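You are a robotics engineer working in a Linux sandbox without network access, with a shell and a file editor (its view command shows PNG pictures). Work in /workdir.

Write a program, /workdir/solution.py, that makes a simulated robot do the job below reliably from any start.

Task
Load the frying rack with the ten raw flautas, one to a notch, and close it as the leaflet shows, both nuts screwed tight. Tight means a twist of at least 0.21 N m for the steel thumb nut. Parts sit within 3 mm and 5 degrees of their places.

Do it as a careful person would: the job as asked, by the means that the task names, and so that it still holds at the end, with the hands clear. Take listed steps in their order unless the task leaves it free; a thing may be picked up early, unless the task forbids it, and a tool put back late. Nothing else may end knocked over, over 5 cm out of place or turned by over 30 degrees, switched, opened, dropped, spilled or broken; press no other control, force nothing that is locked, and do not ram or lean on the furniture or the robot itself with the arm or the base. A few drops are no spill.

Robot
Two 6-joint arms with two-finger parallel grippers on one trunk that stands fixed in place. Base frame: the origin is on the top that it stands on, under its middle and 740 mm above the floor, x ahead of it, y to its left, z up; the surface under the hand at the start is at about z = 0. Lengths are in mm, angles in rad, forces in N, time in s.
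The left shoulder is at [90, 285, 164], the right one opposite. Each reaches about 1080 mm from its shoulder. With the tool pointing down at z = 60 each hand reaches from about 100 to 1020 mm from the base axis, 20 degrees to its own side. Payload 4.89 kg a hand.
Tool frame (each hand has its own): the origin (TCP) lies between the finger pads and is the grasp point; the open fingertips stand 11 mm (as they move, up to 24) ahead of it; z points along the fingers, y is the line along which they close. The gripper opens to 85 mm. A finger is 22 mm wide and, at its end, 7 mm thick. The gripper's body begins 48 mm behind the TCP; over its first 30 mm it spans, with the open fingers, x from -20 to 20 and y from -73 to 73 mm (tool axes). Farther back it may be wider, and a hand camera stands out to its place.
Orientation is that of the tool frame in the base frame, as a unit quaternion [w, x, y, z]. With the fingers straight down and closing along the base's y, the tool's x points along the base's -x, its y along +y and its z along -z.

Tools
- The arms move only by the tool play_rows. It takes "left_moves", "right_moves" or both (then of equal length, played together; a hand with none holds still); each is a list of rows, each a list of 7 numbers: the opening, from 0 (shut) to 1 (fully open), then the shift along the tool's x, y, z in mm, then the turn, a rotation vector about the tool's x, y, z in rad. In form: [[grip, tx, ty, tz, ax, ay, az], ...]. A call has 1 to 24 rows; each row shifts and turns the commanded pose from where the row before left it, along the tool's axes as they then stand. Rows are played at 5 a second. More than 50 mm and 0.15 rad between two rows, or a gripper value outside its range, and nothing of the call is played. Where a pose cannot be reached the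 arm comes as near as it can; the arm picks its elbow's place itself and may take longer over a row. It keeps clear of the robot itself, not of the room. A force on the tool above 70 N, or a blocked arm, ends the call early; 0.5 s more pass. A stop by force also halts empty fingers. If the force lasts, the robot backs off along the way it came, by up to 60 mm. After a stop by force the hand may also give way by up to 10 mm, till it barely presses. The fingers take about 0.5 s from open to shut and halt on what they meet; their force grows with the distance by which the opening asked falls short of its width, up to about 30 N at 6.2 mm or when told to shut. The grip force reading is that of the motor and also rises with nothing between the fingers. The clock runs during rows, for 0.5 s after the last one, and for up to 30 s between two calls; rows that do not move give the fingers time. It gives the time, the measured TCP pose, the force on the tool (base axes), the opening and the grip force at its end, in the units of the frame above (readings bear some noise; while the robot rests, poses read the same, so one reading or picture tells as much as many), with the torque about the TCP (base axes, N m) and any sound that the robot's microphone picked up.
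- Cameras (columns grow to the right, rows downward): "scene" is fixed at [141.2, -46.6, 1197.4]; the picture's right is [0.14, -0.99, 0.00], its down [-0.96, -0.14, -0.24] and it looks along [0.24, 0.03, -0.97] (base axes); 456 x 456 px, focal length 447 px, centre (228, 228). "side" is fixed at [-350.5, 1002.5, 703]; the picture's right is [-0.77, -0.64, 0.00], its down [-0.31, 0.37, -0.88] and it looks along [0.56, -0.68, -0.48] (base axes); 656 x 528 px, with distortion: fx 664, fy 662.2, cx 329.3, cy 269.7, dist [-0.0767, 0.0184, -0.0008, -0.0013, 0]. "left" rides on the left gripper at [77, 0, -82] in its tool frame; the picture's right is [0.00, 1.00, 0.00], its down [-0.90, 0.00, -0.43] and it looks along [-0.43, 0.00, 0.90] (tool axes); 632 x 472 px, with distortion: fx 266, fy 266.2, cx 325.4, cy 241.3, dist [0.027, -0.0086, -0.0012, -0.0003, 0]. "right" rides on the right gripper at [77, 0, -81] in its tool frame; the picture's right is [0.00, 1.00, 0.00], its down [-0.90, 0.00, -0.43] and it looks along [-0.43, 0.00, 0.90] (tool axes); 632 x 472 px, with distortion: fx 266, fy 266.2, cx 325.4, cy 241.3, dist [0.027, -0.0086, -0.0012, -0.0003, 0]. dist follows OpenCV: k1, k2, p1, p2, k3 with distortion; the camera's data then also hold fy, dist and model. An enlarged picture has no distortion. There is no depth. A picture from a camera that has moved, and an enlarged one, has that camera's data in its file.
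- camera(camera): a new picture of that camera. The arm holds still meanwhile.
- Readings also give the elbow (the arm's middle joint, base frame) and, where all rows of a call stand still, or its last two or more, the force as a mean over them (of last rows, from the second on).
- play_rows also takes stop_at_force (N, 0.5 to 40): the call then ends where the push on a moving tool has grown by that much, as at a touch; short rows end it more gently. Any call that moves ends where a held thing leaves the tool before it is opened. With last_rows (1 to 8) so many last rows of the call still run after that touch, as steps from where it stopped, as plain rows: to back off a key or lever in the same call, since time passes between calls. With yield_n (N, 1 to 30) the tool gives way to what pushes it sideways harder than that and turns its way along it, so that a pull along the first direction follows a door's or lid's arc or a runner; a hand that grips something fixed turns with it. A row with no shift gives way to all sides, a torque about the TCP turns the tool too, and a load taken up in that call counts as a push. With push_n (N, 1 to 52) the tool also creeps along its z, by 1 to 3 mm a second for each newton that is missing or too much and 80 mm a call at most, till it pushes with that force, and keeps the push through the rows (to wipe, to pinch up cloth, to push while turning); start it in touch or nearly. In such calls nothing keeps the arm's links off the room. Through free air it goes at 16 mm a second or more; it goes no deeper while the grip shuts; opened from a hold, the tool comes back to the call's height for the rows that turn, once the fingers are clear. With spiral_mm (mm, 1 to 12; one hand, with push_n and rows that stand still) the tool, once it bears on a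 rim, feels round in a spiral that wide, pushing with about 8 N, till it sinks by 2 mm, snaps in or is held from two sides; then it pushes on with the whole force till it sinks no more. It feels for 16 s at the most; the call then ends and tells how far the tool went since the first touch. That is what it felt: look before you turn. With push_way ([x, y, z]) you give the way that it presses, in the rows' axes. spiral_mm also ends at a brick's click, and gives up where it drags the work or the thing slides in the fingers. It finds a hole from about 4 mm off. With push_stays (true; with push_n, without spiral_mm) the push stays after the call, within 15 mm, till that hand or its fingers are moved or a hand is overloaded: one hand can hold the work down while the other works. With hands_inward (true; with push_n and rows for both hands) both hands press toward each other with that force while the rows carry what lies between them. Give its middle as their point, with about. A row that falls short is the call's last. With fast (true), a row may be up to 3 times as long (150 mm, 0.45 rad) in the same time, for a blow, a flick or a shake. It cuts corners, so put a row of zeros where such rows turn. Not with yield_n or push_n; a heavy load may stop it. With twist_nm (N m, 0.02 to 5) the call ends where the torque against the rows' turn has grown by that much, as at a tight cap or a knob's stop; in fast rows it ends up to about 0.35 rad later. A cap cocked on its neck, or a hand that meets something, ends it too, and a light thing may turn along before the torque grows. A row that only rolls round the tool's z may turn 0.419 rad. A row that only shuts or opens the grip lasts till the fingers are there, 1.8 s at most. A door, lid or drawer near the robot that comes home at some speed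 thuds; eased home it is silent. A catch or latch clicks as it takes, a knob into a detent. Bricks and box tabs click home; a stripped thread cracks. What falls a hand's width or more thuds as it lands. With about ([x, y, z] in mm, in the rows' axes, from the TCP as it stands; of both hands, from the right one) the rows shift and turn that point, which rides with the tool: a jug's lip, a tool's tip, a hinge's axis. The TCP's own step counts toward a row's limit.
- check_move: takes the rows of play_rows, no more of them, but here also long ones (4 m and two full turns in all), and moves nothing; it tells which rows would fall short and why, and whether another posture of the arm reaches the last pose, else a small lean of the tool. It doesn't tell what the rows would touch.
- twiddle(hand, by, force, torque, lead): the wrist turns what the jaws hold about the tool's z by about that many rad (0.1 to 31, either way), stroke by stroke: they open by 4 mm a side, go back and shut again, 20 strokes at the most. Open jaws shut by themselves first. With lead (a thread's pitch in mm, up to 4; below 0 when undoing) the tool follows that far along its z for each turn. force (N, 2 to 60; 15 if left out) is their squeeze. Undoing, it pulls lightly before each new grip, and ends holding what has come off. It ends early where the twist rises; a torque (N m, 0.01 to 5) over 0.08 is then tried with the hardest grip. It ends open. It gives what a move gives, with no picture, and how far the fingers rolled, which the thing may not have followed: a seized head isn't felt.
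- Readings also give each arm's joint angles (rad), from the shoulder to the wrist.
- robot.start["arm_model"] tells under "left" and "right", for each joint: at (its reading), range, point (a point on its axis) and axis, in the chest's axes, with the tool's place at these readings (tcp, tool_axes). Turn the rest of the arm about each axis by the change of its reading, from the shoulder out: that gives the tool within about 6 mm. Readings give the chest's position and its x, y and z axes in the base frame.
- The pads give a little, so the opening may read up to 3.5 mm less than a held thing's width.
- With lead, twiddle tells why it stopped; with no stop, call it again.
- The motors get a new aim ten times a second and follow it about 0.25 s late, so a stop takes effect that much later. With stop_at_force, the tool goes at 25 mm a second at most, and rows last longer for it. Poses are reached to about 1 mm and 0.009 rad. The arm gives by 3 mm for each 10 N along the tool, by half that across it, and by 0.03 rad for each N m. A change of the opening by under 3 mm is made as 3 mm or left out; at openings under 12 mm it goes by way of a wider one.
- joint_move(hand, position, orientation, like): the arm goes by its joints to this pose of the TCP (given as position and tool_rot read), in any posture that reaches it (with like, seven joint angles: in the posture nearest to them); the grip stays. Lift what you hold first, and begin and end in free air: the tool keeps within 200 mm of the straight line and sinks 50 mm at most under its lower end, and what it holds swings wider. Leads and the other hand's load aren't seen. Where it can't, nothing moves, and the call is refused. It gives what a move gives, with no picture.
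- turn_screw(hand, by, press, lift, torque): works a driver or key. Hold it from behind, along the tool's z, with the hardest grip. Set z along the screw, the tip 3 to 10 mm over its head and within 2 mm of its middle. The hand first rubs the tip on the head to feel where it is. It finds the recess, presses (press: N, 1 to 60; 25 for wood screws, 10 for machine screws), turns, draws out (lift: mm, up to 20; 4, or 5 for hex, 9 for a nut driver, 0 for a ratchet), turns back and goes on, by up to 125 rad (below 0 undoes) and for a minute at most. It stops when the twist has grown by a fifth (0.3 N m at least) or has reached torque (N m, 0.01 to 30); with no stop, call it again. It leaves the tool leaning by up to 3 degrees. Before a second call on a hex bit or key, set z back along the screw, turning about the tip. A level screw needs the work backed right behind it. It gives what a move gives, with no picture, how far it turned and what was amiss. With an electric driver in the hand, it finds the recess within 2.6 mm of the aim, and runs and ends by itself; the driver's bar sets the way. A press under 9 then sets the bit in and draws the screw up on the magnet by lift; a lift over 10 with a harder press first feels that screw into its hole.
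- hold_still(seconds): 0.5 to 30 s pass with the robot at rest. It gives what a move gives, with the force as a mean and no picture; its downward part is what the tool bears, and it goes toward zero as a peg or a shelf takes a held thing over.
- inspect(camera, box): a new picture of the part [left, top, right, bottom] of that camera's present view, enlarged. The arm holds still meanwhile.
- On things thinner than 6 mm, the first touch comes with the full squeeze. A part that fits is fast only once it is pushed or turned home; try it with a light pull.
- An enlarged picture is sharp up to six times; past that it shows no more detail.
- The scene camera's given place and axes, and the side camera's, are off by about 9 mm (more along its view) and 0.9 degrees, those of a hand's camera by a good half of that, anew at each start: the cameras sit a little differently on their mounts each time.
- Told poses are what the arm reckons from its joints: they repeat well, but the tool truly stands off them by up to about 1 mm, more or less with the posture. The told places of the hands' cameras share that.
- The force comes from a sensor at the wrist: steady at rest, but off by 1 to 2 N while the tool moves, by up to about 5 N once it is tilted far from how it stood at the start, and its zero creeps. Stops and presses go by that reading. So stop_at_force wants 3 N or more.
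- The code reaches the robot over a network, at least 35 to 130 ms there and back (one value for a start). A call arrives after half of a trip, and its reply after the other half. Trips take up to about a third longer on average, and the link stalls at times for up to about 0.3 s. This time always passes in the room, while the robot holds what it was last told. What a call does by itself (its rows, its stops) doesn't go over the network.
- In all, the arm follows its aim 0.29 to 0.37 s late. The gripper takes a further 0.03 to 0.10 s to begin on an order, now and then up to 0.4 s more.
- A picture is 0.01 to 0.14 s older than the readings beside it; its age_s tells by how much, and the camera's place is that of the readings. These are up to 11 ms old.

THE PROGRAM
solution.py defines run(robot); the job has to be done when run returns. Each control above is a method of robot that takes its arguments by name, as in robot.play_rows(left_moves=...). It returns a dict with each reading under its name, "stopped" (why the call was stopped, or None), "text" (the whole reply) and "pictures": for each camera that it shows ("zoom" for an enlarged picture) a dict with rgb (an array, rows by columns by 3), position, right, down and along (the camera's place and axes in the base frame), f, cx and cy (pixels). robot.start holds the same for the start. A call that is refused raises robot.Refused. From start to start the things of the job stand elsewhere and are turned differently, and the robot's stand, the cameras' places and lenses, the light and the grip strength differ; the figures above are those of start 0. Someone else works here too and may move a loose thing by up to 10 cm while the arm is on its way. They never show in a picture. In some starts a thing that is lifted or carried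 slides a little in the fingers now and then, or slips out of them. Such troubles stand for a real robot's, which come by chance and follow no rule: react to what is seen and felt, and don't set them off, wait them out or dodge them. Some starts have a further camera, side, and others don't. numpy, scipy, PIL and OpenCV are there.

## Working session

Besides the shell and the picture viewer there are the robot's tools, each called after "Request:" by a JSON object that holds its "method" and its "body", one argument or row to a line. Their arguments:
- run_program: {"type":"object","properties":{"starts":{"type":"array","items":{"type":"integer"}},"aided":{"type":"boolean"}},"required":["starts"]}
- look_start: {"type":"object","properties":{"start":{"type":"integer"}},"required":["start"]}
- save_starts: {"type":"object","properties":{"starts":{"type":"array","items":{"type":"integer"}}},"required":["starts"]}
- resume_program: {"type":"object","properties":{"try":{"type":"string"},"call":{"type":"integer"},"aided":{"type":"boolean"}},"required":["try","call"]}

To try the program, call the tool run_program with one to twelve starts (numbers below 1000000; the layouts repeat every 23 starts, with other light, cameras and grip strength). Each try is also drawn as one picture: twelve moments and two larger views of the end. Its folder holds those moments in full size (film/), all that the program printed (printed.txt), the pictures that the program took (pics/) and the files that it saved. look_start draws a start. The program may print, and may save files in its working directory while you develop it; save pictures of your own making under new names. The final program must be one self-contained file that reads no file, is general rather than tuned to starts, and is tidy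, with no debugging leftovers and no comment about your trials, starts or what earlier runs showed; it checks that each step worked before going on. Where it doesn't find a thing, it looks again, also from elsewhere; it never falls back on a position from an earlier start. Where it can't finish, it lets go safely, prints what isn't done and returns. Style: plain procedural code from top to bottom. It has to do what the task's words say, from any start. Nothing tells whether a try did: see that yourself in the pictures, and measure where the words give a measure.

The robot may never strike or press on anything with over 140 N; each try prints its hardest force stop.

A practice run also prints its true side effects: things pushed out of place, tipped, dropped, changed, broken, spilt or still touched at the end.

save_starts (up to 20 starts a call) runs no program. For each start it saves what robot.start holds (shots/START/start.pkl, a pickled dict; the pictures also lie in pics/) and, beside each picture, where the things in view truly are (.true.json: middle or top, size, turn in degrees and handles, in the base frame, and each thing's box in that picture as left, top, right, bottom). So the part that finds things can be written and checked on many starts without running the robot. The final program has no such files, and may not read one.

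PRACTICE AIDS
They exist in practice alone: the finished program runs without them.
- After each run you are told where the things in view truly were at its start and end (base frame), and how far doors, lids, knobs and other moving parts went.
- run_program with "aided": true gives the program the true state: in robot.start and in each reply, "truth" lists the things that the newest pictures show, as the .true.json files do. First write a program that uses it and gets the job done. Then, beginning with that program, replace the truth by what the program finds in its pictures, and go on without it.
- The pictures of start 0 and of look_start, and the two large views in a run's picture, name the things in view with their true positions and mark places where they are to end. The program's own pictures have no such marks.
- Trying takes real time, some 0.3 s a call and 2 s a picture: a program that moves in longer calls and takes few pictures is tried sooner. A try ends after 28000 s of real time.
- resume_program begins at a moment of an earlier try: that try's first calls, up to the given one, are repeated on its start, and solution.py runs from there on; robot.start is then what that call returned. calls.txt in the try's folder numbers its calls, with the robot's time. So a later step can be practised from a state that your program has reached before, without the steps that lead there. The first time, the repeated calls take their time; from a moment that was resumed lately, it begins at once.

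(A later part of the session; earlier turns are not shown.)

Request:
{"method": "run_program", "body": {
  "starts": [291,292,293,294,295,296,297,298,299,300,301,302]
}}

```text
start 291: the program ran to its end; ended at 2073 s after 1059 calls; force stops 0; side effects: none; picture: runs/073_start291/film.png
truly, at the start (base frame, mm): rack base middle [348.0, 20.0, 59.0], turned 15.0 degrees; raw flauta middle [278.0, 492.0, 20.0], turned -90.0 degrees; raw flauta middle [279.0, 445.0, 20.0], turned -90.0 degrees; raw flauta middle [279.0, 398.0, 20.0], turned -90.0 degrees; raw flauta middle [279.0, 351.0, 20.0], turned -90.0 degrees; raw flauta middle [279.0, 304.0, 20.0], turned -90.0 degrees; dark spacer middle [238.0, -113.0, 23.0], turned -90.0 degrees; dark spacer middle [184.0, -169.0, 10.0], turned 84.0 degrees; raw flauta middle [428.0, 493.0, 20.0], turned -90.0 degrees; raw flauta middle [429.0, 446.0, 20.0], turned -90.0 degrees; raw flauta middle [429.0, 399.0, 20.0], turned -90.0 degrees; raw flauta middle [429.0, 352.0, 20.0], turned -90.0 degrees; raw flauta middle [429.0, 305.0, 20.0], turned -90.0 degrees; dark spacer middle [52.0, -179.0, 15.0], turned -167.0 degrees; dark spacer middle [205.0, -221.0, 15.0], turned -121.0 degrees; notched tier middle [315.0, -245.0, 31.0], turned -90.0 degrees
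truly, at the end (base frame, mm): rack base middle [348.0, 20.0, 59.0], turned 15.0 degrees; raw flauta middle [271.0, -2.0, 26.0], turned -165.0 degrees; raw flauta middle [268.0, 0.0, 64.0], turned -165.0 degrees; raw flauta middle [308.0, 10.0, 64.0], turned -164.0 degrees; raw flauta middle [308.0, 9.0, 26.0], turned -165.0 degrees; raw flauta middle [347.0, 20.0, 26.0], turned -165.0 degrees; dark spacer middle [465.0, 52.0, 29.0], turned -129.0 degrees; dark spacer middle [230.0, -12.0, 67.0], turned 67.0 degrees; raw flauta middle [425.0, 41.0, 26.0], turned -165.0 degrees; raw flauta middle [386.0, 31.0, 64.0], turned -165.0 degrees; raw flauta middle [425.0, 41.0, 64.0], turned -165.0 degrees; raw flauta middle [348.0, 20.0, 64.0], turned -165.0 degrees; raw flauta middle [387.0, 30.0, 26.0], turned -165.0 degrees; dark spacer middle [466.0, 52.0, 67.0], turned 163.0 degrees; dark spacer middle [230.0, -13.0, 29.0], turned -92.0 degrees; notched tier middle [348.0, 20.0, 54.0], turned -165.0 degrees
Trying again: a flauta isn't on its seat
Trying again: the spacer left the fingers
Trying again: the flauta left the fingers
Trying again: the fingers had no room round a spacer
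Trying again: the nut left the fingers
Trying again: the nut left the fingers
The rack is loaded and closed, and both nuts are tight.

start 292: the program ran to its end; ended at 1410 s after 719 calls; force stops 0; side effects: none; picture: runs/073_start292/film.png
truly, at the start (base frame, mm): rack base middle [383.0, -25.0, 59.0], turned -95.0 degrees; raw flauta middle [284.0, 373.0, 20.0], turned -88.0 degrees; raw flauta middle [285.0, 326.0, 20.0], turned -88.0 degrees; raw flauta middle [286.0, 279.0, 20.0], turned -88.0 degrees; raw flauta middle [287.0, 232.0, 20.0], turned -88.0 degrees; raw flauta middle [289.0, 185.0, 20.0], turned -88.0 degrees; dark spacer middle [252.0, -82.0, 15.0], turned -58.0 degrees; dark spacer middle [216.0, -154.0, 15.0], turned -50.0 degrees; raw flauta middle [434.0, 377.0, 20.0], turned -88.0 degrees; raw flauta middle [435.0, 330.0, 20.0], turned -88.0 degrees; raw flauta middle [436.0, 283.0, 20.0], turned -88.0 degrees; raw flauta middle [437.0, 236.0, 20.0], turned -88.0 degrees; raw flauta middle [439.0, 189.0, 20.0], turned -88.0 degrees; dark spacer middle [148.0, -375.0, 15.0], turned -13.0 degrees; dark spacer middle [220.0, -359.0, 23.0], turned -150.0 degrees; notched tier middle [315.0, -345.0, 31.0], turned -90.0 degrees
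truly, at the end (base frame, mm): rack base middle [383.0, -25.0, 59.0], turned -95.0 degrees; raw flauta middle [375.0, -107.0, 26.0], turned -95.0 degrees; raw flauta middle [387.0, 15.0, 26.0], turned -95.0 degrees; raw flauta middle [383.0, -25.0, 26.0], turned -94.0 degrees; raw flauta middle [390.0, 57.0, 26.0], turned -95.0 degrees; raw flauta middle [379.0, -65.0, 26.0], turned -95.0 degrees; dark spacer middle [393.0, 97.0, 29.0], turned -72.0 degrees; dark spacer middle [373.0, -146.0, 29.0], turned -45.0 degrees; raw flauta middle [376.0, -104.0, 64.0], turned -95.0 degrees; raw flauta middle [380.0, -65.0, 64.0], turned -94.0 degrees; raw flauta middle [383.0, -25.0, 64.0], turned -95.0 degrees; raw flauta middle [387.0, 17.0, 64.0], turned -94.0 degrees; raw flauta middle [389.0, 56.0, 64.0], turned -95.0 degrees; dark spacer middle [394.0, 97.0, 67.0], turned 14.0 degrees; dark spacer middle [372.0, -147.0, 67.0], turned -116.0 degrees; notched tier middle [383.0, -24.0, 54.0], turned 85.0 degrees
Trying again: the flauta left the fingers
Trying again: the flauta left the fingers
The rack is loaded and closed, and both nuts are tight.

start 293: the program ran to its end; ended at 1374 s after 680 calls; force stops 0; side effects: none; picture: runs/073_start293/film.png
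truly, at the start (base frame, mm): rack base middle [314.0, 28.0, 59.0], turned 165.0 degrees; raw flauta middle [291.0, 477.0, 20.0], turned -92.0 degrees; raw flauta middle [289.0, 430.0, 20.0], turned -92.0 degrees; raw flauta middle [288.0, 383.0, 20.0], turned -92.0 degrees; raw flauta middle [286.0, 336.0, 20.0], turned -92.0 degrees; raw flauta middle [284.0, 289.0, 20.0], turned -92.0 degrees; dark spacer middle [238.0, -113.0, 23.0], turned -90.0 degrees; dark spacer middle [173.0, -148.0, 15.0], turned 9.0 degrees; raw flauta middle [441.0, 472.0, 20.0], turned -92.0 degrees; raw flauta middle [439.0, 425.0, 20.0], turned -92.0 degrees; raw flauta middle [438.0, 378.0, 20.0], turned -92.0 degrees; raw flauta middle [436.0, 331.0, 20.0], turned -92.0 degrees; raw flauta middle [434.0, 284.0, 20.0], turned -92.0 degrees; dark spacer middle [178.0, -294.0, 15.0], turned -110.0 degrees; dark spacer middle [194.0, -210.0, 15.0], turned -32.0 degrees; notched tier middle [315.0, -245.0, 31.0], turned -90.0 degrees
truly, at the end (base frame, mm): rack base middle [314.0, 28.0, 59.0], turned 165.0 degrees; raw flauta middle [392.0, 8.0, 26.0], turned 165.0 degrees; raw flauta middle [352.0, 17.0, 26.0], turned 165.0 degrees; raw flauta middle [274.0, 38.0, 26.0], turned 166.0 degrees; raw flauta middle [313.0, 27.0, 26.0], turned 165.0 degrees; raw flauta middle [235.0, 48.0, 26.0], turned 166.0 degrees; dark spacer middle [195.0, 59.0, 67.0], turned -75.0 degrees; dark spacer middle [432.0, -4.0, 29.0], turned 0.0 degrees; raw flauta middle [275.0, 38.0, 64.0], turned 166.0 degrees; raw flauta middle [234.0, 49.0, 64.0], turned 165.0 degrees; raw flauta middle [393.0, 7.0, 64.0], turned 165.0 degrees; raw flauta middle [313.0, 28.0, 64.0], turned 165.0 degrees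; raw flauta middle [354.0, 18.0, 64.0], turned 165.0 degrees; dark spacer middle [432.0, -4.0, 67.0], turned -111.0 degrees; dark spacer middle [196.0, 59.0, 29.0], turned -6.0 degrees; notched tier middle [314.0, 28.0, 54.0], turned 165.0 degrees
The rack is loaded and closed, and both nuts are tight.

start 294: the program ran to its end; ended at 1635 s after 817 calls; force stops 0; side effects: none; picture: runs/073_start294/film.png
truly, at the start (base frame, mm): rack base middle [392.0, 67.0, 59.0], turned -94.0 degrees; raw flauta middle [294.0, 472.0, 20.0], turned -92.0 degrees; raw flauta middle [292.0, 425.0, 20.0], turned -92.0 degrees; raw flauta middle [291.0, 378.0, 20.0], turned -92.0 degrees; raw flauta middle [289.0, 331.0, 20.0], turned -92.0 degrees; raw flauta middle [288.0, 284.0, 20.0], turned -92.0 degrees; dark spacer middle [207.0, -31.0, 15.0], turned -15.0 degrees; dark spacer middle [204.0, 22.0, 15.0], turned 154.0 degrees; raw flauta middle [444.0, 467.0, 20.0], turned -92.0 degrees; raw flauta middle [442.0, 420.0, 20.0], turned -92.0 degrees; raw flauta middle [441.0, 373.0, 20.0], turned -92.0 degrees; raw flauta middle [439.0, 326.0, 20.0], turned -92.0 degrees; raw flauta middle [438.0, 279.0, 20.0], turned -92.0 degrees; dark spacer middle [140.0, -317.0, 15.0], turned -164.0 degrees; dark spacer middle [157.0, -214.0, 15.0], turned -75.0 degrees; notched tier middle [320.0, -257.0, 31.0], turned -91.0 degrees
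truly, at the end (base frame, mm): rack base middle [391.0, 67.0, 59.0], turned -94.0 degrees; raw flauta middle [369.0, -23.0, 32.0], turned -119.0 degrees; raw flauta middle [392.0, 67.0, 64.0], turned -94.0 degrees; raw flauta middle [389.0, 27.0, 64.0], turned -94.0 degrees; raw flauta middle [389.0, 27.0, 26.0], turned -94.0 degrees; raw flauta middle [391.0, 67.0, 26.0], turned -94.0 degrees; dark spacer middle [382.0, -55.0, 29.0], turned -42.0 degrees; dark spacer middle [401.0, 189.0, 67.0], turned 78.0 degrees; raw flauta middle [396.0, 108.0, 26.0], turned -94.0 degrees; raw flauta middle [386.0, -16.0, 64.0], turned -94.0 degrees; raw flauta middle [398.0, 149.0, 26.0], turned -94.0 degrees; raw flauta middle [398.0, 148.0, 64.0], turned -95.0 degrees; raw flauta middle [395.0, 109.0, 64.0], turned -94.0 degrees; dark spacer middle [382.0, -54.0, 67.0], turned -146.0 degrees; dark spacer middle [400.0, 189.0, 29.0], turned -53.0 degrees; notched tier middle [391.0, 68.0, 55.0], turned -94.0 degrees
Trying again: the spacer left the fingers
Trying again: the tier left the fingers
Trying again: the spacer left the fingers
Pushing back a flauta that lies 3 mm out of line.
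The rack is loaded and closed, and both nuts are tight.

start 295: the program ran to its end; ended at 1434 s after 709 calls; force stops 0; side effects: none; picture: runs/073_start295/film.png
truly, at the start (base frame, mm): rack base middle [331.0, 81.0, 59.0], turned -121.0 degrees; raw flauta middle [287.0, 474.0, 20.0], turned -90.0 degrees; raw flauta middle [287.0, 427.0, 20.0], turned -90.0 degrees; raw flauta middle [287.0, 380.0, 20.0], turned -90.0 degrees; raw flauta middle [287.0, 333.0, 20.0], turned -90.0 degrees; raw flauta middle [287.0, 286.0, 20.0], turned -90.0 degrees; dark spacer middle [185.0, -109.0, 10.0], turned -90.0 degrees; dark spacer middle [238.0, -162.0, 23.0], turned -90.0 degrees; raw flauta middle [437.0, 474.0, 20.0], turned -90.0 degrees; raw flauta middle [437.0, 427.0, 20.0], turned -90.0 degrees; raw flauta middle [437.0, 380.0, 20.0], turned -90.0 degrees; raw flauta middle [437.0, 333.0, 20.0], turned -90.0 degrees; raw flauta middle [437.0, 286.0, 20.0], turned -90.0 degrees; dark spacer middle [111.0, -208.0, 15.0], turned 61.0 degrees; dark spacer middle [141.0, -300.0, 15.0], turned 26.0 degrees; notched tier middle [315.0, -245.0, 31.0], turned -90.0 degrees
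truly, at the end (base frame, mm): rack base middle [331.0, 81.0, 59.0], turned -121.0 degrees; raw flauta middle [290.0, 12.0, 26.0], turned -121.0 degrees; raw flauta middle [353.0, 116.0, 26.0], turned -121.0 degrees; raw flauta middle [372.0, 150.0, 26.0], turned -121.0 degrees; raw flauta middle [310.0, 46.0, 26.0], turned -121.0 degrees; raw flauta middle [332.0, 81.0, 26.0], turned -121.0 degrees; dark spacer middle [394.0, 186.0, 67.0], turned 96.0 degrees; dark spacer middle [268.0, -24.0, 29.0], turned -70.0 degrees; raw flauta middle [330.0, 81.0, 64.0], turned -121.0 degrees; raw flauta middle [350.0, 116.0, 64.0], turned -121.0 degrees; raw flauta middle [372.0, 150.0, 64.0], turned -121.0 degrees; raw flauta middle [311.0, 46.0, 64.0], turned -121.0 degrees; raw flauta middle [290.0, 12.0, 64.0], turned -121.0 degrees; dark spacer middle [268.0, -23.0, 67.0], turned 22.0 degrees; notched tier middle [331.0, 81.0, 54.0], turned -121.0 degrees; cover grid middle [331.0, 81.0, 86.0], turned -121.0 degrees
The rack is loaded and closed, and both nuts are tight.

start 296: the program ran to its end; ended at 1546 s after 767 calls; force stops 0; side effects: none; picture: runs/073_start296/film.png
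truly, at the start (base frame, mm): rack base middle [304.0, 137.0, 59.0], turned 4.0 degrees; raw flauta middle [278.0, 480.0, 20.0], turned -91.0 degrees; raw flauta middle [277.0, 433.0, 20.0], turned -91.0 degrees; raw flauta middle [276.0, 386.0, 20.0], turned -91.0 degrees; raw flauta middle [275.0, 339.0, 20.0], turned -91.0 degrees; raw flauta middle [274.0, 293.0, 20.0], turned -91.0 degrees; dark spacer middle [257.0, 27.0, 15.0], turned -4.0 degrees; dark spacer middle [298.0, -30.0, 15.0], turned -17.0 degrees; raw flauta middle [428.0, 477.0, 20.0], turned -91.0 degrees; raw flauta middle [427.0, 430.0, 20.0], turned -91.0 degrees; raw flauta middle [426.0, 383.0, 20.0], turned -91.0 degrees; raw flauta middle [425.0, 336.0, 20.0], turned -91.0 degrees; raw flauta middle [424.0, 289.0, 20.0], turned -91.0 degrees; dark spacer middle [139.0, -259.0, 15.0], turned -156.0 degrees; dark spacer middle [238.0, -203.0, 23.0], turned 117.0 degrees; notched tier middle [315.0, -245.0, 31.0], turned -90.0 degrees
truly, at the end (base frame, mm): rack base middle [304.0, 137.0, 59.0], turned 4.0 degrees; raw flauta middle [224.0, 132.0, 26.0], turned -176.0 degrees; raw flauta middle [345.0, 139.0, 26.0], turned -176.0 degrees; raw flauta middle [387.0, 141.0, 26.0], turned -176.0 degrees; raw flauta middle [303.0, 138.0, 26.0], turned -176.0 degrees; raw flauta middle [264.0, 135.0, 26.0], turned -176.0 degrees; dark spacer middle [182.0, 129.0, 67.0], turned -30.0 degrees; dark spacer middle [426.0, 145.0, 29.0], turned -22.0 degrees; raw flauta middle [345.0, 140.0, 64.0], turned -176.0 degrees; raw flauta middle [385.0, 143.0, 64.0], turned -177.0 degrees; raw flauta middle [304.0, 137.0, 64.0], turned -176.0 degrees; raw flauta middle [224.0, 132.0, 64.0], turned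 -176.0 degrees; raw flauta middle [263.0, 134.0, 64.0], turned -176.0 degrees; dark spacer middle [426.0, 145.0, 67.0], turned -153.0 degrees; dark spacer middle [182.0, 130.0, 29.0], turned 172.0 degrees; notched tier middle [305.0, 137.0, 55.0], turned -176.0 degrees
The rack is loaded and closed, and both nuts are tight.

start 297: the program ran to its end; ended at 1428 s after 743 calls; force stops 0; side effects: none; picture: runs/073_start297/film.png
truly, at the start (base frame, mm): rack base middle [347.0, 22.0, 59.0], turned -163.0 degrees; raw flauta middle [281.0, 389.0, 20.0], turned -90.0 degrees; raw flauta middle [281.0, 342.0, 20.0], turned -90.0 degrees; raw flauta middle [281.0, 295.0, 20.0], turned -90.0 degrees; raw flauta middle [281.0, 248.0, 20.0], turned -90.0 degrees; raw flauta middle [281.0, 201.0, 20.0], turned -90.0 degrees; dark spacer middle [343.0, -154.0, 15.0], turned -2.0 degrees; dark spacer middle [204.0, -242.0, 15.0], turned 20.0 degrees; raw flauta middle [431.0, 389.0, 20.0], turned -90.0 degrees; raw flauta middle [431.0, 342.0, 20.0], turned -90.0 degrees; raw flauta middle [431.0, 295.0, 20.0], turned -90.0 degrees; raw flauta middle [431.0, 248.0, 20.0], turned -90.0 degrees; raw flauta middle [431.0, 201.0, 20.0], turned -90.0 degrees; dark spacer middle [238.0, -311.0, 23.0], turned -90.0 degrees; dark spacer middle [197.0, -437.0, 15.0], turned -89.0 degrees; notched tier middle [315.0, -345.0, 31.0], turned -90.0 degrees
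truly, at the end (base frame, mm): rack base middle [347.0, 22.0, 59.0], turned -162.0 degrees; raw flauta middle [269.0, -3.0, 26.0], turned -162.0 degrees; raw flauta middle [307.0, 9.0, 26.0], turned -162.0 degrees; raw flauta middle [424.0, 45.0, 26.0], turned -162.0 degrees; raw flauta middle [270.0, -3.0, 64.0], turned -162.0 degrees; raw flauta middle [346.0, 22.0, 26.0], turned -162.0 degrees; dark spacer middle [231.0, -15.0, 29.0], turned 21.0 degrees; dark spacer middle [231.0, -15.0, 67.0], turned 70.0 degrees; raw flauta middle [387.0, 33.0, 26.0], turned -162.0 degrees; raw flauta middle [347.0, 22.0, 64.0], turned -163.0 degrees; raw flauta middle [385.0, 34.0, 64.0], turned -162.0 degrees; raw flauta middle [424.0, 46.0, 64.0], turned -162.0 degrees; raw flauta middle [308.0, 10.0, 64.0], turned -162.0 degrees; dark spacer middle [464.0, 59.0, 29.0], turned -58.0 degrees; dark spacer middle [463.0, 59.0, 67.0], turned -35.0 degrees; notched tier middle [348.0, 22.0, 54.0], turned 18.0 degrees
The rack is loaded and closed, and both nuts are tight.

start 298: the program ran to its end; ended at 1609 s after 856 calls; force stops 0; side effects: none; picture: runs/073_start298/film.png
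truly, at the start (base frame, mm): rack base middle [338.0, 85.0, 59.0], turned 116.0 degrees; raw flauta middle [287.0, 474.0, 20.0], turned -90.0 degrees; raw flauta middle [287.0, 427.0, 20.0], turned -90.0 degrees; raw flauta middle [287.0, 380.0, 20.0], turned -90.0 degrees; raw flauta middle [287.0, 333.0, 20.0], turned -90.0 degrees; raw flauta middle [287.0, 286.0, 20.0], turned -90.0 degrees; dark spacer middle [191.0, 28.0, 15.0], turned 98.0 degrees; dark spacer middle [180.0, -112.0, 15.0], turned -7.0 degrees; raw flauta middle [437.0, 474.0, 20.0], turned -90.0 degrees; raw flauta middle [437.0, 427.0, 20.0], turned -90.0 degrees; raw flauta middle [437.0, 380.0, 20.0], turned -90.0 degrees; raw flauta middle [437.0, 333.0, 20.0], turned -90.0 degrees; raw flauta middle [437.0, 286.0, 20.0], turned -90.0 degrees; dark spacer middle [180.0, -220.0, 15.0], turned -33.0 degrees; dark spacer middle [225.0, -219.0, 23.0], turned -10.0 degrees; notched tier middle [315.0, -245.0, 31.0], turned -90.0 degrees
truly, at the end (base frame, mm): rack base middle [337.0, 84.0, 59.0], turned 116.0 degrees; raw flauta middle [372.0, 12.0, 26.0], turned -64.0 degrees; raw flauta middle [354.0, 47.0, 26.0], turned -64.0 degrees; raw flauta middle [319.0, 120.0, 26.0], turned -64.0 degrees; raw flauta middle [302.0, 158.0, 26.0], turned -64.0 degrees; raw flauta middle [372.0, 12.0, 64.0], turned -65.0 degrees; dark spacer middle [284.0, 194.0, 67.0], turned 93.0 degrees; dark spacer middle [390.0, -25.0, 29.0], turned -20.0 degrees; raw flauta middle [338.0, 84.0, 26.0], turned -64.0 degrees; raw flauta middle [320.0, 120.0, 64.0], turned -64.0 degrees; raw flauta middle [302.0, 156.0, 64.0], turned -64.0 degrees; raw flauta middle [356.0, 47.0, 64.0], turned -65.0 degrees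; raw flauta middle [338.0, 83.0, 64.0], turned -65.0 degrees; dark spacer middle [390.0, -26.0, 67.0], turned -7.0 degrees; dark spacer middle [284.0, 194.0, 29.0], turned 33.0 degrees; notched tier middle [337.0, 84.0, 55.0], turned -65.0 degrees
Trying again: the flauta left the fingers
Trying again: the spacer left the fingers
Trying again: the flauta left the fingers
Trying again: the flauta isn't where it was
Trying again: the grid left the fingers
The rack is loaded and closed, and both nuts are tight.

start 299: the program ran to its end; ended at 1361 s after 719 calls; force stops 0; side effects: none; picture: runs/073_start299/film.png
truly, at the start (base frame, mm): rack base middle [321.0, -19.0, 59.0], turned 122.0 degrees; raw flauta middle [276.0, 389.0, 20.0], turned -89.0 degrees; raw flauta middle [277.0, 342.0, 20.0], turned -89.0 degrees; raw flauta middle [278.0, 295.0, 20.0], turned -89.0 degrees; raw flauta middle [279.0, 248.0, 20.0], turned -89.0 degrees; raw flauta middle [280.0, 201.0, 20.0], turned -89.0 degrees; dark spacer middle [184.0, -269.0, 15.0], turned -94.0 degrees; dark spacer middle [190.0, -226.0, 15.0], turned -153.0 degrees; raw flauta middle [426.0, 392.0, 20.0], turned -89.0 degrees; raw flauta middle [427.0, 345.0, 20.0], turned -89.0 degrees; raw flauta middle [428.0, 298.0, 20.0], turned -89.0 degrees; raw flauta middle [429.0, 251.0, 20.0], turned -89.0 degrees; raw flauta middle [430.0, 204.0, 20.0], turned -89.0 degrees; dark spacer middle [238.0, -311.0, 23.0], turned -90.0 degrees; dark spacer middle [186.0, -356.0, 10.0], turned -92.0 degrees; notched tier middle [315.0, -345.0, 31.0], turned -90.0 degrees
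truly, at the end (base frame, mm): rack base middle [320.0, -20.0, 59.0], turned 122.0 degrees; raw flauta middle [363.0, -88.0, 26.0], turned -58.0 degrees; raw flauta middle [342.0, -55.0, 26.0], turned -58.0 degrees; raw flauta middle [319.0, -21.0, 26.0], turned -59.0 degrees; raw flauta middle [299.0, 15.0, 26.0], turned -59.0 degrees; raw flauta middle [279.0, 49.0, 26.0], turned -59.0 degrees; dark spacer middle [385.0, -124.0, 29.0], turned -143.0 degrees; dark spacer middle [257.0, 84.0, 67.0], turned -119.0 degrees; raw flauta middle [363.0, -90.0, 64.0], turned -58.0 degrees; raw flauta middle [340.0, -55.0, 64.0], turned -59.0 degrees; raw flauta middle [320.0, -19.0, 64.0], turned -59.0 degrees; raw flauta middle [299.0, 14.0, 64.0], turned -59.0 degrees; raw flauta middle [279.0, 49.0, 64.0], turned -58.0 degrees; dark spacer middle [256.0, 84.0, 29.0], turned -43.0 degrees; dark spacer middle [384.0, -124.0, 67.0], turned -81.0 degrees; notched tier middle [321.0, -20.0, 55.0], turned 121.0 degrees
The rack is loaded and closed, and both nuts are tight.

start 300: the program ran to its end; ended at 1687 s after 820 calls; force stops 0; side effects: none; picture: runs/073_start300/film.png
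truly, at the start (base frame, mm): rack base middle [327.0, -8.0, 59.0], turned -174.0 degrees; raw flauta middle [295.0, 392.0, 20.0], turned -91.0 degrees; raw flauta middle [294.0, 345.0, 20.0], turned -91.0 degrees; raw flauta middle [293.0, 298.0, 20.0], turned -91.0 degrees; raw flauta middle [292.0, 251.0, 20.0], turned -91.0 degrees; raw flauta middle [291.0, 204.0, 20.0], turned -91.0 degrees; dark spacer middle [223.0, -166.0, 10.0], turned -174.0 degrees; dark spacer middle [350.0, -132.0, 15.0], turned -37.0 degrees; raw flauta middle [445.0, 389.0, 20.0], turned -91.0 degrees; raw flauta middle [444.0, 342.0, 20.0], turned -91.0 degrees; raw flauta middle [443.0, 295.0, 20.0], turned -91.0 degrees; raw flauta middle [442.0, 248.0, 20.0], turned -91.0 degrees; raw flauta middle [441.0, 201.0, 20.0], turned -91.0 degrees; dark spacer middle [176.0, -302.0, 15.0], turned 50.0 degrees; dark spacer middle [195.0, -345.0, 10.0], turned 88.0 degrees; notched tier middle [315.0, -345.0, 31.0], turned -90.0 degrees
truly, at the end (base frame, mm): rack base middle [327.0, -8.0, 59.0], turned -174.0 degrees; raw flauta middle [246.0, -17.0, 26.0], turned -174.0 degrees; raw flauta middle [407.0, 1.0, 64.0], turned -175.0 degrees; raw flauta middle [367.0, -5.0, 64.0], turned -174.0 degrees; raw flauta middle [410.0, 0.0, 26.0], turned -174.0 degrees; raw flauta middle [287.0, -14.0, 26.0], turned -174.0 degrees; dark spacer middle [205.0, -21.0, 67.0], turned 148.0 degrees; dark spacer middle [205.0, -20.0, 29.0], turned -22.0 degrees; raw flauta middle [326.0, -9.0, 26.0], turned -174.0 degrees; raw flauta middle [366.0, -5.0, 26.0], turned -174.0 degrees; raw flauta middle [247.0, -16.0, 64.0], turned -174.0 degrees; raw flauta middle [287.0, -13.0, 64.0], turned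 -174.0 degrees; raw flauta middle [327.0, -7.0, 64.0], turned -174.0 degrees; dark spacer middle [448.0, 3.0, 29.0], turned 50.0 degrees; dark spacer middle [448.0, 4.0, 67.0], turned 13.0 degrees; notched tier middle [327.0, -8.0, 54.0], turned 6.0 degrees
Trying again: the flauta left the fingers
Trying again: a flauta isn't on its seat
Trying again: the flauta isn't where it was
Trying again: the flauta left the fingers
The rack is loaded and closed, and both nuts are tight.

start 301: the program ran to its end; ended at 1456 s after 772 calls; force stops 0; side effects: none; picture: runs/073_start301/film.png
truly, at the start (base frame, mm): rack base middle [383.0, 94.0, 59.0], turned -85.0 degrees; raw flauta middle [284.0, 482.0, 20.0], turned -91.0 degrees; raw flauta middle [283.0, 435.0, 20.0], turned -91.0 degrees; raw flauta middle [282.0, 388.0, 20.0], turned -91.0 degrees; raw flauta middle [281.0, 341.0, 20.0], turned -91.0 degrees; raw flauta middle [280.0, 294.0, 20.0], turned -91.0 degrees; dark spacer middle [275.0, -16.0, 15.0], turned 134.0 degrees; dark spacer middle [252.0, 33.0, 15.0], turned -171.0 degrees; raw flauta middle [434.0, 480.0, 20.0], turned -91.0 degrees; raw flauta middle [433.0, 433.0, 20.0], turned -91.0 degrees; raw flauta middle [432.0, 386.0, 20.0], turned -91.0 degrees; raw flauta middle [431.0, 339.0, 20.0], turned -91.0 degrees; raw flauta middle [430.0, 292.0, 20.0], turned -91.0 degrees; dark spacer middle [155.0, -278.0, 15.0], turned -51.0 degrees; dark spacer middle [124.0, -222.0, 15.0], turned -160.0 degrees; notched tier middle [308.0, -235.0, 31.0], turned -90.0 degrees
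truly, at the end (base frame, mm): rack base middle [382.0, 93.0, 59.0], turned -85.0 degrees; raw flauta middle [375.0, 174.0, 64.0], turned -85.0 degrees; raw flauta middle [389.0, 12.0, 26.0], turned -85.0 degrees; raw flauta middle [383.0, 93.0, 26.0], turned -85.0 degrees; raw flauta middle [379.0, 134.0, 26.0], turned -85.0 degrees; raw flauta middle [386.0, 53.0, 26.0], turned -85.0 degrees; dark spacer middle [373.0, 215.0, 29.0], turned 117.0 degrees; dark spacer middle [392.0, -28.0, 29.0], turned -173.0 degrees; raw flauta middle [378.0, 135.0, 64.0], turned -85.0 degrees; raw flauta middle [382.0, 94.0, 64.0], turned -85.0 degrees; raw flauta middle [385.0, 53.0, 64.0], turned -86.0 degrees; raw flauta middle [389.0, 13.0, 64.0], turned -86.0 degrees; raw flauta middle [376.0, 174.0, 26.0], turned -85.0 degrees; dark spacer middle [372.0, 216.0, 67.0], turned -46.0 degrees; dark spacer middle [392.0, -28.0, 67.0], turned -154.0 degrees; notched tier middle [382.0, 94.0, 54.0], turned -86.0 degrees
The rack is loaded and closed, and both nuts are tight.

start 302: the program ran to its end; ended at 1347 s after 675 calls; force stops 0; side effects: none; picture: runs/073_start302/film.png
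truly, at the start (base frame, mm): rack base middle [367.0, 80.0, 59.0], turned -96.0 degrees; raw flauta middle [284.0, 464.0, 20.0], turned -90.0 degrees; raw flauta middle [284.0, 417.0, 20.0], turned -90.0 degrees; raw flauta middle [284.0, 370.0, 20.0], turned -90.0 degrees; raw flauta middle [285.0, 323.0, 20.0], turned -90.0 degrees; raw flauta middle [285.0, 276.0, 20.0], turned -90.0 degrees; dark spacer middle [261.0, 20.0, 15.0], turned -60.0 degrees; dark spacer middle [211.0, -34.0, 15.0], turned -60.0 degrees; raw flauta middle [434.0, 465.0, 20.0], turned -90.0 degrees; raw flauta middle [434.0, 418.0, 20.0], turned -90.0 degrees; raw flauta middle [434.0, 371.0, 20.0], turned -90.0 degrees; raw flauta middle [435.0, 324.0, 20.0], turned -90.0 degrees; raw flauta middle [435.0, 277.0, 20.0], turned -90.0 degrees; dark spacer middle [184.0, -321.0, 15.0], turned -5.0 degrees; dark spacer middle [189.0, -246.0, 15.0], turned 132.0 degrees; notched tier middle [319.0, -244.0, 31.0], turned -89.0 degrees
truly, at the end (base frame, mm): rack base middle [367.0, 80.0, 59.0], turned -96.0 degrees; raw flauta middle [358.0, -1.0, 26.0], turned -96.0 degrees; raw flauta middle [362.0, 40.0, 26.0], turned -96.0 degrees; raw flauta middle [372.0, 121.0, 26.0], turned -96.0 degrees; raw flauta middle [376.0, 161.0, 26.0], turned -96.0 degrees; raw flauta middle [367.0, 80.0, 26.0], turned -95.0 degrees; dark spacer middle [380.0, 202.0, 29.0], turned -16.0 degrees; dark spacer middle [355.0, -41.0, 29.0], turned -70.0 degrees; raw flauta middle [371.0, 121.0, 64.0], turned -96.0 degrees; raw flauta middle [374.0, 160.0, 64.0], turned -96.0 degrees; raw flauta middle [368.0, 80.0, 64.0], turned -96.0 degrees; raw flauta middle [363.0, 40.0, 64.0], turned -96.0 degrees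; raw flauta middle [359.0, -1.0, 64.0], turned -96.0 degrees; dark spacer middle [354.0, -42.0, 67.0], turned 6.0 degrees; dark spacer middle [379.0, 202.0, 67.0], turned 166.0 degrees; notched tier middle [367.0, 80.0, 54.0], turned -96.0 degrees
The rack is loaded and closed, and both nuts are tight.
```

```bash
cd /workdir && cat meas2.py | tail -30 && cat sheet_end.py && ls runs/073_start294 && cat runs/073_start294/printed.txt && ls runs/073_start294/pics | wc -l
```

```text
import numpy as np
D={
279:((366,80,-96),[(362,40,26),(358,-1,26),(371,120,26),(367,80,26),(375,160,26),(366,81,64),(371,121,64),(375,162,64),(362,41,64),(358,1,64)],[(380,202),(353,-41)]),
280:((317,106,34),[(284,84,26),(249,61,26),(351,129,26),(316,107,26),(384,152,26),(250,61,64),(284,84,64),(351,129,64),(315,106,64),(383,152,64)],[(215,38),(417,175),(417,175),(216,38)]),
281:((382,65,-87),[(387,-17,26),(383,64,26),(380,105,64),(376,146,64),(384,23,26),(380,105,26),(382,66,64),(384,24,64),(386,-15,64),(378,146,26)],[(388,-57),(376,187),(376,186),(388,-58)]),
282:((314,106,-29),[(242,146,26),(385,68,64),(384,68,26),(278,126,26),(313,106,26),(349,87,26),(315,106,64),(350,87,64),(278,126,64),(243,145,64)],[(421,48),(420,48)]),
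283:((339,52,176),[(419,46,26),(380,49,26),(338,53,26),(299,54,26),(259,58,26),(298,56,64),(258,59,64),(418,47,64),(339,53,64),(379,50,64)],[(217,60),(461,43),(460,43),(217,61)]),
284:((323,43,-31),[(358,23,26),(401,14,26),(323,43,26),(288,63,26),(252,85,26),(324,43,64),(359,22,64),(393,2,64),(289,65,64),(253,85,64)],[(218,105),(428,-20),(428,-20),(218,105)]),
285:((404,-118,81),[(392,-199,26),(391,-199,64),(397,-159,64),(404,-119,64),(418,-39,26),(397,-158,26),(404,-119,26),(416,-38,64),(411,-80,64),(412,-79,26)],[(385,-239),(423,2),(385,-239)]),
286:((348,94,-43),[(406,37,26),(290,150,26),(319,122,26),(348,94,26),(378,66,26),(318,121,64),(348,93,64),(289,149,64),(407,38,64),(377,66,64)],[(259,177),(259,178),(436,10)]),
287:((318,-19,62),[(279,-91,26),(354,53,26),(337,17,26),(280,-91,64),(318,-20,26),(298,-54,64),(317,-18,64),(356,53,64),(337,17,64),(298,-54,26)],[(374,89),(260,-126),(260,-127),(375,89)]),
288:((330,130,161),[(407,103,26),(253,156,26),(291,144,26),(331,130,26),(369,119,26),(292,143,64),(253,156,64),(407,104,64),(368,117,64),(330,130,64)],[(446,91),(215,170),(445,90),(215,169)]),
289:((322,-37,-173),[(241,-46,26),(321,-38,26),(281,-41,26),(402,-28,64),(363,-32,64),(362,-31,26),(241,-47,64),(401,-28,26),(323,-38,64),(281,-42,64)],[(200,-52),(200,-52),(442,-24),(443,-24)]),
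290:((372,152,5),[(331,148,26),(291,146,26),(372,151,26),(412,156,26),(452,158,26),(373,152,64),(414,155,64),(454,158,64),(332,148,64),(291,146,64)],[(493,162),(250,142),(494,162)])}
for s,((x,y,a),F,P) in D.items():
    a=np.radians(a); c=np.array([x,y],float); u=np.array([np.cos(a),np.sin(a)])
    P=np.array(P)-c; v=(P*np.sign(P@u)[:,None]).mean(0); u=v/np.linalg.norm(v); w=np.array([-u[1],u[0]])
    F=np.array(F,float); al=(F[:,:2]-c)@u; ac=(F[:,:2]-c)@w; k=np.round(al/40.5); e=np.hypot(al-40.5*k,ac)
    i=e.argmax(); print(s,'notches filled',len({(n,z) for n,z in zip(k,F[:,2])}),'worst %.1f mm (sideways %.1f, lengthwise %.1f)'%(e[i],(al-40.5*k)[i],ac[i]))
import glob,re,sys
from PIL import Image,ImageDraw
run=sys.argv[1]; starts=[int(a) for a in sys.argv[2:]]
W=330;H=250
im=Image.new('RGB',(W*6,H*((len(starts)+1)//2)))
for k,s in enumerate(starts):
    fs=sorted(glob.glob('runs/%s_start%d/pics/*_zoom.png'%(run,s)),key=lambda f:int(re.search(r'/(\d+)_zoom',f).group(1)))
    import json,numpy as np
    last=fs[-1]
    pos=lambda f: np.array(json.load(open(f[:-4]+'.json'))['position'])
    # last picture of the first nut: the last one before the pick-up of the second
    n=[int(re.search(r'/(\d+)_zoom',f).group(1)) for f in fs]
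    calls=open('runs/%s_start%d/calls.txt'%(run,s)).read().splitlines()
    tw=[i for i,c in enumerate(calls) if 'twiddle' in c]
    gaps=[(b-a,a) for a,b in zip(tw,tw[1:])]
    a=max(gaps)[1]
    n_insp_after=sum('inspect' in c for c in calls[a:])
    first=fs[-n_insp_after]
    film=sorted(glob.glob('runs/%s_start%d/film/*.png'%(run,s)))[-1]
    for j,f in enumerate([first,last,film]):
        p=Image.open(f).convert('RGB');p.thumbnail((W,H))
        ImageDraw.Draw(p).text((3,3),'%d %s'%(s,f.split('/')[-1]),fill=(255,0,0))
        im.paste(p,(((k%2)*3+j)*W,(k//2)*H))
im.save('sheet_end.png')
calls.txt
film
film.png
pics
printed.txt
solution.py
Trying again: the spacer left the fingers
Trying again: the tier left the fingers
Trying again: the spacer left the fingers
Pushing back a flauta that lies 3 mm out of line.
The rack is loaded and closed, and both nuts are tight.
304
```

View /workdir/runs/073_start294/film.png

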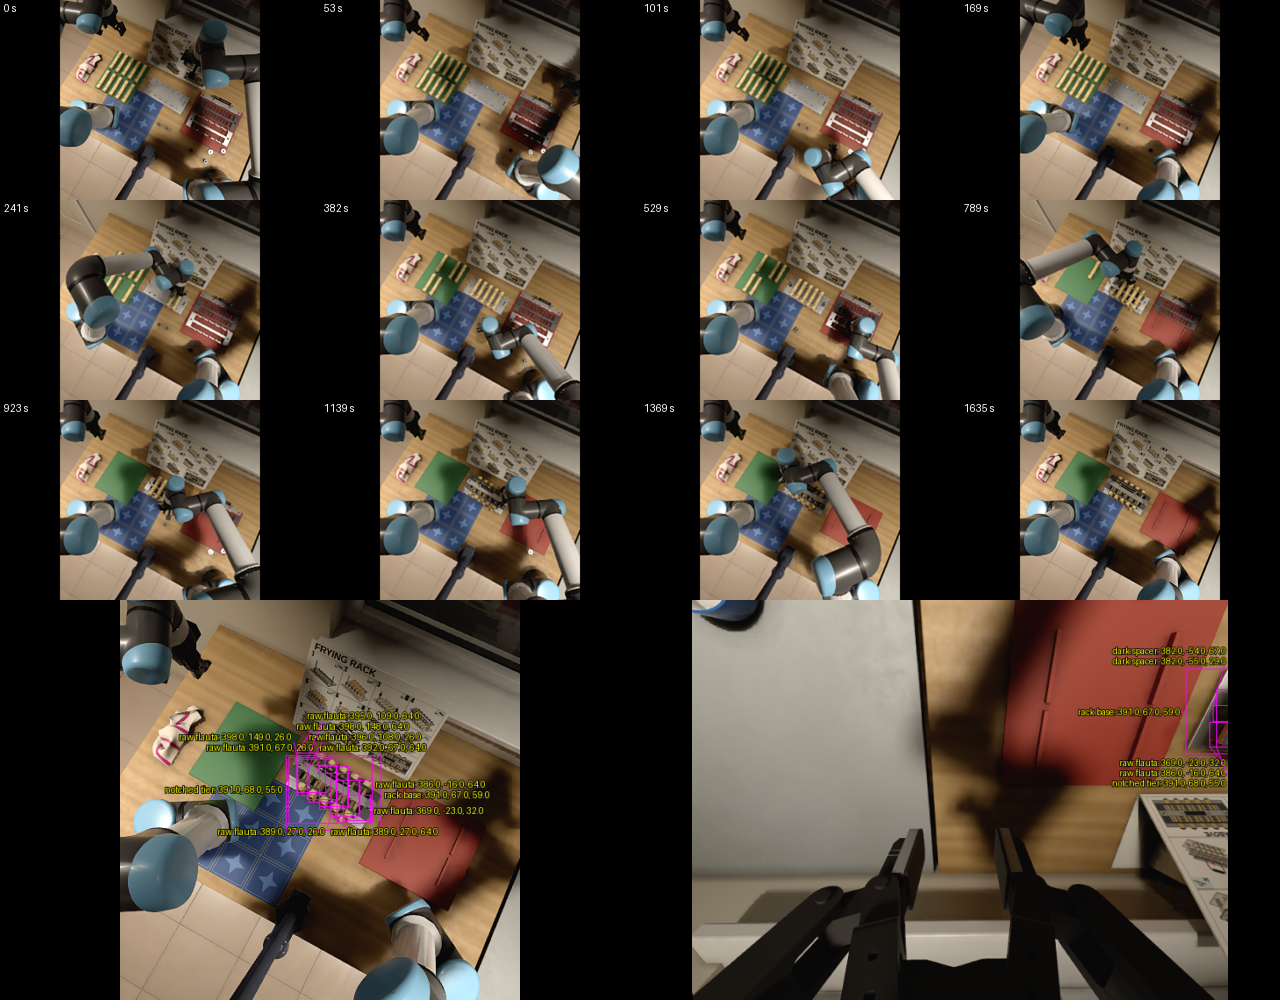

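```bash
cd /workdir && cat > meas3.py <<'EOF'
import numpy as np
D={
291:((348,20,15),[(271,-2,26),(268,0,64),(308,10,64),(308,9,26),(347,20,26),(425,41,26),(386,31,64),(425,41,64),(348,20,64),(387,30,26)],[(465,52),(230,-12),(466,52),(230,-13)]),
292:((383,-25,-95),[(375,-107,26),(387,15,26),(383,-25,26),(390,57,26),(379,-65,26),(376,-104,64),(380,-65,64),(383,-25,64),(387,17,64),(389,56,64)],[(393,97),(373,-146),(394,97),(372,-147)]),
293:((314,28,165),[(392,8,26),(352,17,26),(274,38,26),(313,27,26),(235,48,26),(275,38,64),(234,49,64),(393,7,64),(313,28,64),(354,18,64)],[(195,59),(432,-4),(432,-4),(196,59)]),
294:((391,67,-94),[(369,-23,32),(392,67,64),(389,27,64),(389,27,26),(391,67,26),(396,108,26),(386,-16,64),(398,149,26),(398,148,64),(395,109,64)],[(382,-55),(401,189),(382,-54),(400,189)]),
295:((331,81,-121),[(290,12,26),(353,116,26),(372,150,26),(310,46,26),(332,81,26),(330,81,64),(350,116,64),(372,150,64),(311,46,64),(290,12,64)],[(394,186),(268,-24),(268,-23)]),
296:((304,137,4),[(224,132,26),(345,139,26),(387,141,26),(303,138,26),(264,135,26),(345,140,64),(385,143,64),(304,137,64),(224,132,64),(263,134,64)],[(182,129),(426,145),(426,145),(182,130)]),
297:((347,22,-162),[(269,-3,26),(307,9,26),(424,45,26),(270,-3,64),(346,22,26),(387,33,26),(347,22,64),(385,34,64),(424,46,64),(308,10,64)],[(231,-15),(231,-15),(464,59),(463,59)]),
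298:((337,84,116),[(372,12,26),(354,47,26),(319,120,26),(302,158,26),(372,12,64),(338,84,26),(320,120,64),(302,156,64),(356,47,64),(338,83,64)],[(284,194),(390,-25),(390,-26),(284,194)]),
299:((320,-20,122),[(363,-88,26),(342,-55,26),(319,-21,26),(299,15,26),(279,49,26),(363,-90,64),(340,-55,64),(320,-19,64),(299,14,64),(279,49,64)],[(385,-124),(257,84),(256,84),(384,-124)]),
300:((327,-8,-174),[(246,-17,26),(407,1,64),(367,-5,64),(410,0,26),(287,-14,26),(326,-9,26),(366,-5,26),(247,-16,64),(287,-13,64),(327,-7,64)],[(205,-21),(205,-20),(448,3),(448,4)]),
301:((382,93,-85),[(375,174,64),(389,12,26),(383,93,26),(379,134,26),(386,53,26),(378,135,64),(382,94,64),(385,53,64),(389,13,64),(376,174,26)],[(373,215),(392,-28),(372,216),(392,-28)]),
302:((367,80,-96),[(358,-1,26),(362,40,26),(372,121,26),(376,161,26),(367,80,26),(371,121,64),(374,160,64),(368,80,64),(363,40,64),(359,-1,64)],[(380,202),(355,-41),(354,-42),(379,202)])}
EOF
tail -4 meas2.py >> meas3.py && python3 meas3.py; grep -n "twiddle" runs/073_start294/calls.txt | head -3; ls runs/073_start294/pics | grep png | tr '\n' ' '; grep -n "^def " solution.py | tail -60
```

```text
719:719 1212.4 s twiddle
726:726 1299.5 s twiddle
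773:773 1444.5 s twiddle
000_left.png 000_right.png 000_scene.png 000_side.png 006_zoom.png 011_zoom.png 016_zoom.png 020_zoom.png 025_zoom.png 030_zoom.png 035_zoom.png 040_zoom.png 045_zoom.png 050_zoom.png 055_zoom.png 060_zoom.png 065_zoom.png 070_zoom.png 075_zoom.png 082_zoom.png 087_zoom.png 094_zoom.png 099_zoom.png 103_zoom.png 108_zoom.png 112_zoom.png 117_zoom.png 121_zoom.png 126_zoom.png 130_zoom.png 136_zoom.png 138_zoom.png 148_zoom.png 151_zoom.png 157_zoom.png 162_zoom.png 165_zoom.png 174_zoom.png 177_zoom.png 183_zoom.png 188_zoom.png 191_zoom.png 199_zoom.png 203_zoom.png 208_zoom.png 214_zoom.png 216_zoom.png 225_zoom.png 228_zoom.png 233_zoom.png 239_zoom.png 241_zoom.png 250_zoom.png 253_zoom.png 258_zoom.png 277_zoom.png 279_zoom.png 288_zoom.png 290_zoom.png 303_zoom.png 322_zoom.png 324_zoom.png 334_zoom.png 338_zoom.png 367_zoom.png 369_zoom.png 378_zoom.png 380_zoom.png 394_zoom.png 398_zoom.png 400_zoom.png 414_zoom.png 419_zoom.png 424_zoom.png 426_zoom.png 435_zoom.png 437_zoom.png 453_zoom.png 461_zoom.png 463_zoom.png 471_zoom.png 473_zoom.png 479_zoom.png 484_zoom.png 486_zoom.png 494_zoom.png 496_zoom.png 502_zoom.png 507_zoom.png 509_zoom.png 517_zoom.png 519_zoom.png 525_zoom.png 530_zoom.png 532_zoom.png 540_zoom.png 542_zoom.png 547_zoom.png 553_zoom.png 555_zoom.png 563_zoom.png 565_zoom.png 570_zoom.png 582_zoom.png 584_zoom.png 592_zoom.png 594_zoom.png 606_zoom.png 611_zoom.png 613_zoom.png 618_zoom.png 629_zoom.png 633_zoom.png 639_zoom.png 641_zoom.png 649_zoom.png 651_zoom.png 662_zoom.png 668_zoom.png 670_zoom.png 678_zoom.png 680_zoom.png 698_zoom.png 703_zoom.png 705_zoom.png 713_zoom.png 715_zoom.png 728_zoom.png 737_zoom.png 739_zoom.png 744_zoom.png 756_zoom.png 758_zoom.png 766_zoom.png 769_zoom.png 780_zoom.png 787_zoom.png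 792_zoom.png 794_zoom.png 799_zoom.png 811_zoom.png 813_zoom.png 821_zoom.png 823_zoom.png 836_zoom.png 843_zoom.png 849_zoom.png 853_zoom.png 857_zoom.png 865_zoom.png 873_zoom.png 877_zoom.png 997:def has_room(part):
1007:def shows_whole(picture, part):
1012:def second_thoughts(part, picture, view):
1025:def examined(part, picture):
1043:def note(part, picture, fallen):
1054:def note_all(picture, kinds, spot, n, fallen, mistakes):
1075:def spots(hint, spacing):
1082:def search(kinds, wanted, fallen):
1104:def find_under(parts, kind):
1113:def find_rack():
1134:def rack_shape(dots, plates):
1141:def follow_rack(picture, slack, by_posts):
1158:def calibrate():
1219:def holds(part):
1225:def shut_on(part):
1234:def upright_pitch(axis):
1239:def fits_as_held(kind, axis):
1245:def detour(kind, axis):
1254:def small_grips(part):
1279:def grips(part):
1295:def effort(T):
1301:def best_first(options, room):
1314:def hands_for(parts):
1323:def way_in(frames, opening, solids):
1331:def choose_grip(parts):
1353:def drag(part):
1377:def turned_over(nut, pictures, slack):
1386:def take(parts):
1426:def look_in_hand(picture):
1442:def let_go():
1454:def free_spots(part):
1469:def handy(part, solids):
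1477:def tipped(roll):
1482:def handle_spots(part):
1495:def home_spots(part):
1503:def set_down():
1538:def choose_seat(seat):
1559:def over_seat(part, seat, rise, aside=(0.0, 0.0)):
1564:def height_over(seat):
1568:def slide_down(seat, rises, rest):
1601:def put_in(seat, drop):
1637:def count_as_seated(part):
1646:def confirm():
1667:def as_seen(part, picture, slack):
1681:def sits(part, seen):
1691:def twiddle(by, twist):
1698:def screw_on(nut):
1734:def filling_shown(picture, flauta, slides):
1744:def slide_of(flauta, pictures):
1753:def push_back(flauta, slide):
1774:def line_up():
1797:def leaflet():
1810:def steps_left():
1817:def work_on(kind, seat):
1849:def back_off():
1869:def set_up(robot):
1879:def survey():
1897:def load_and_close():
1918:def stand_clear():
1931:def run(robot):  File "/workdir/meas3.py", line 15
    a=np.radians(a); c=np.array([x,y],float); u=np.array([np.cos(a),np.sin(a)])
IndentationError: unexpected indent
```

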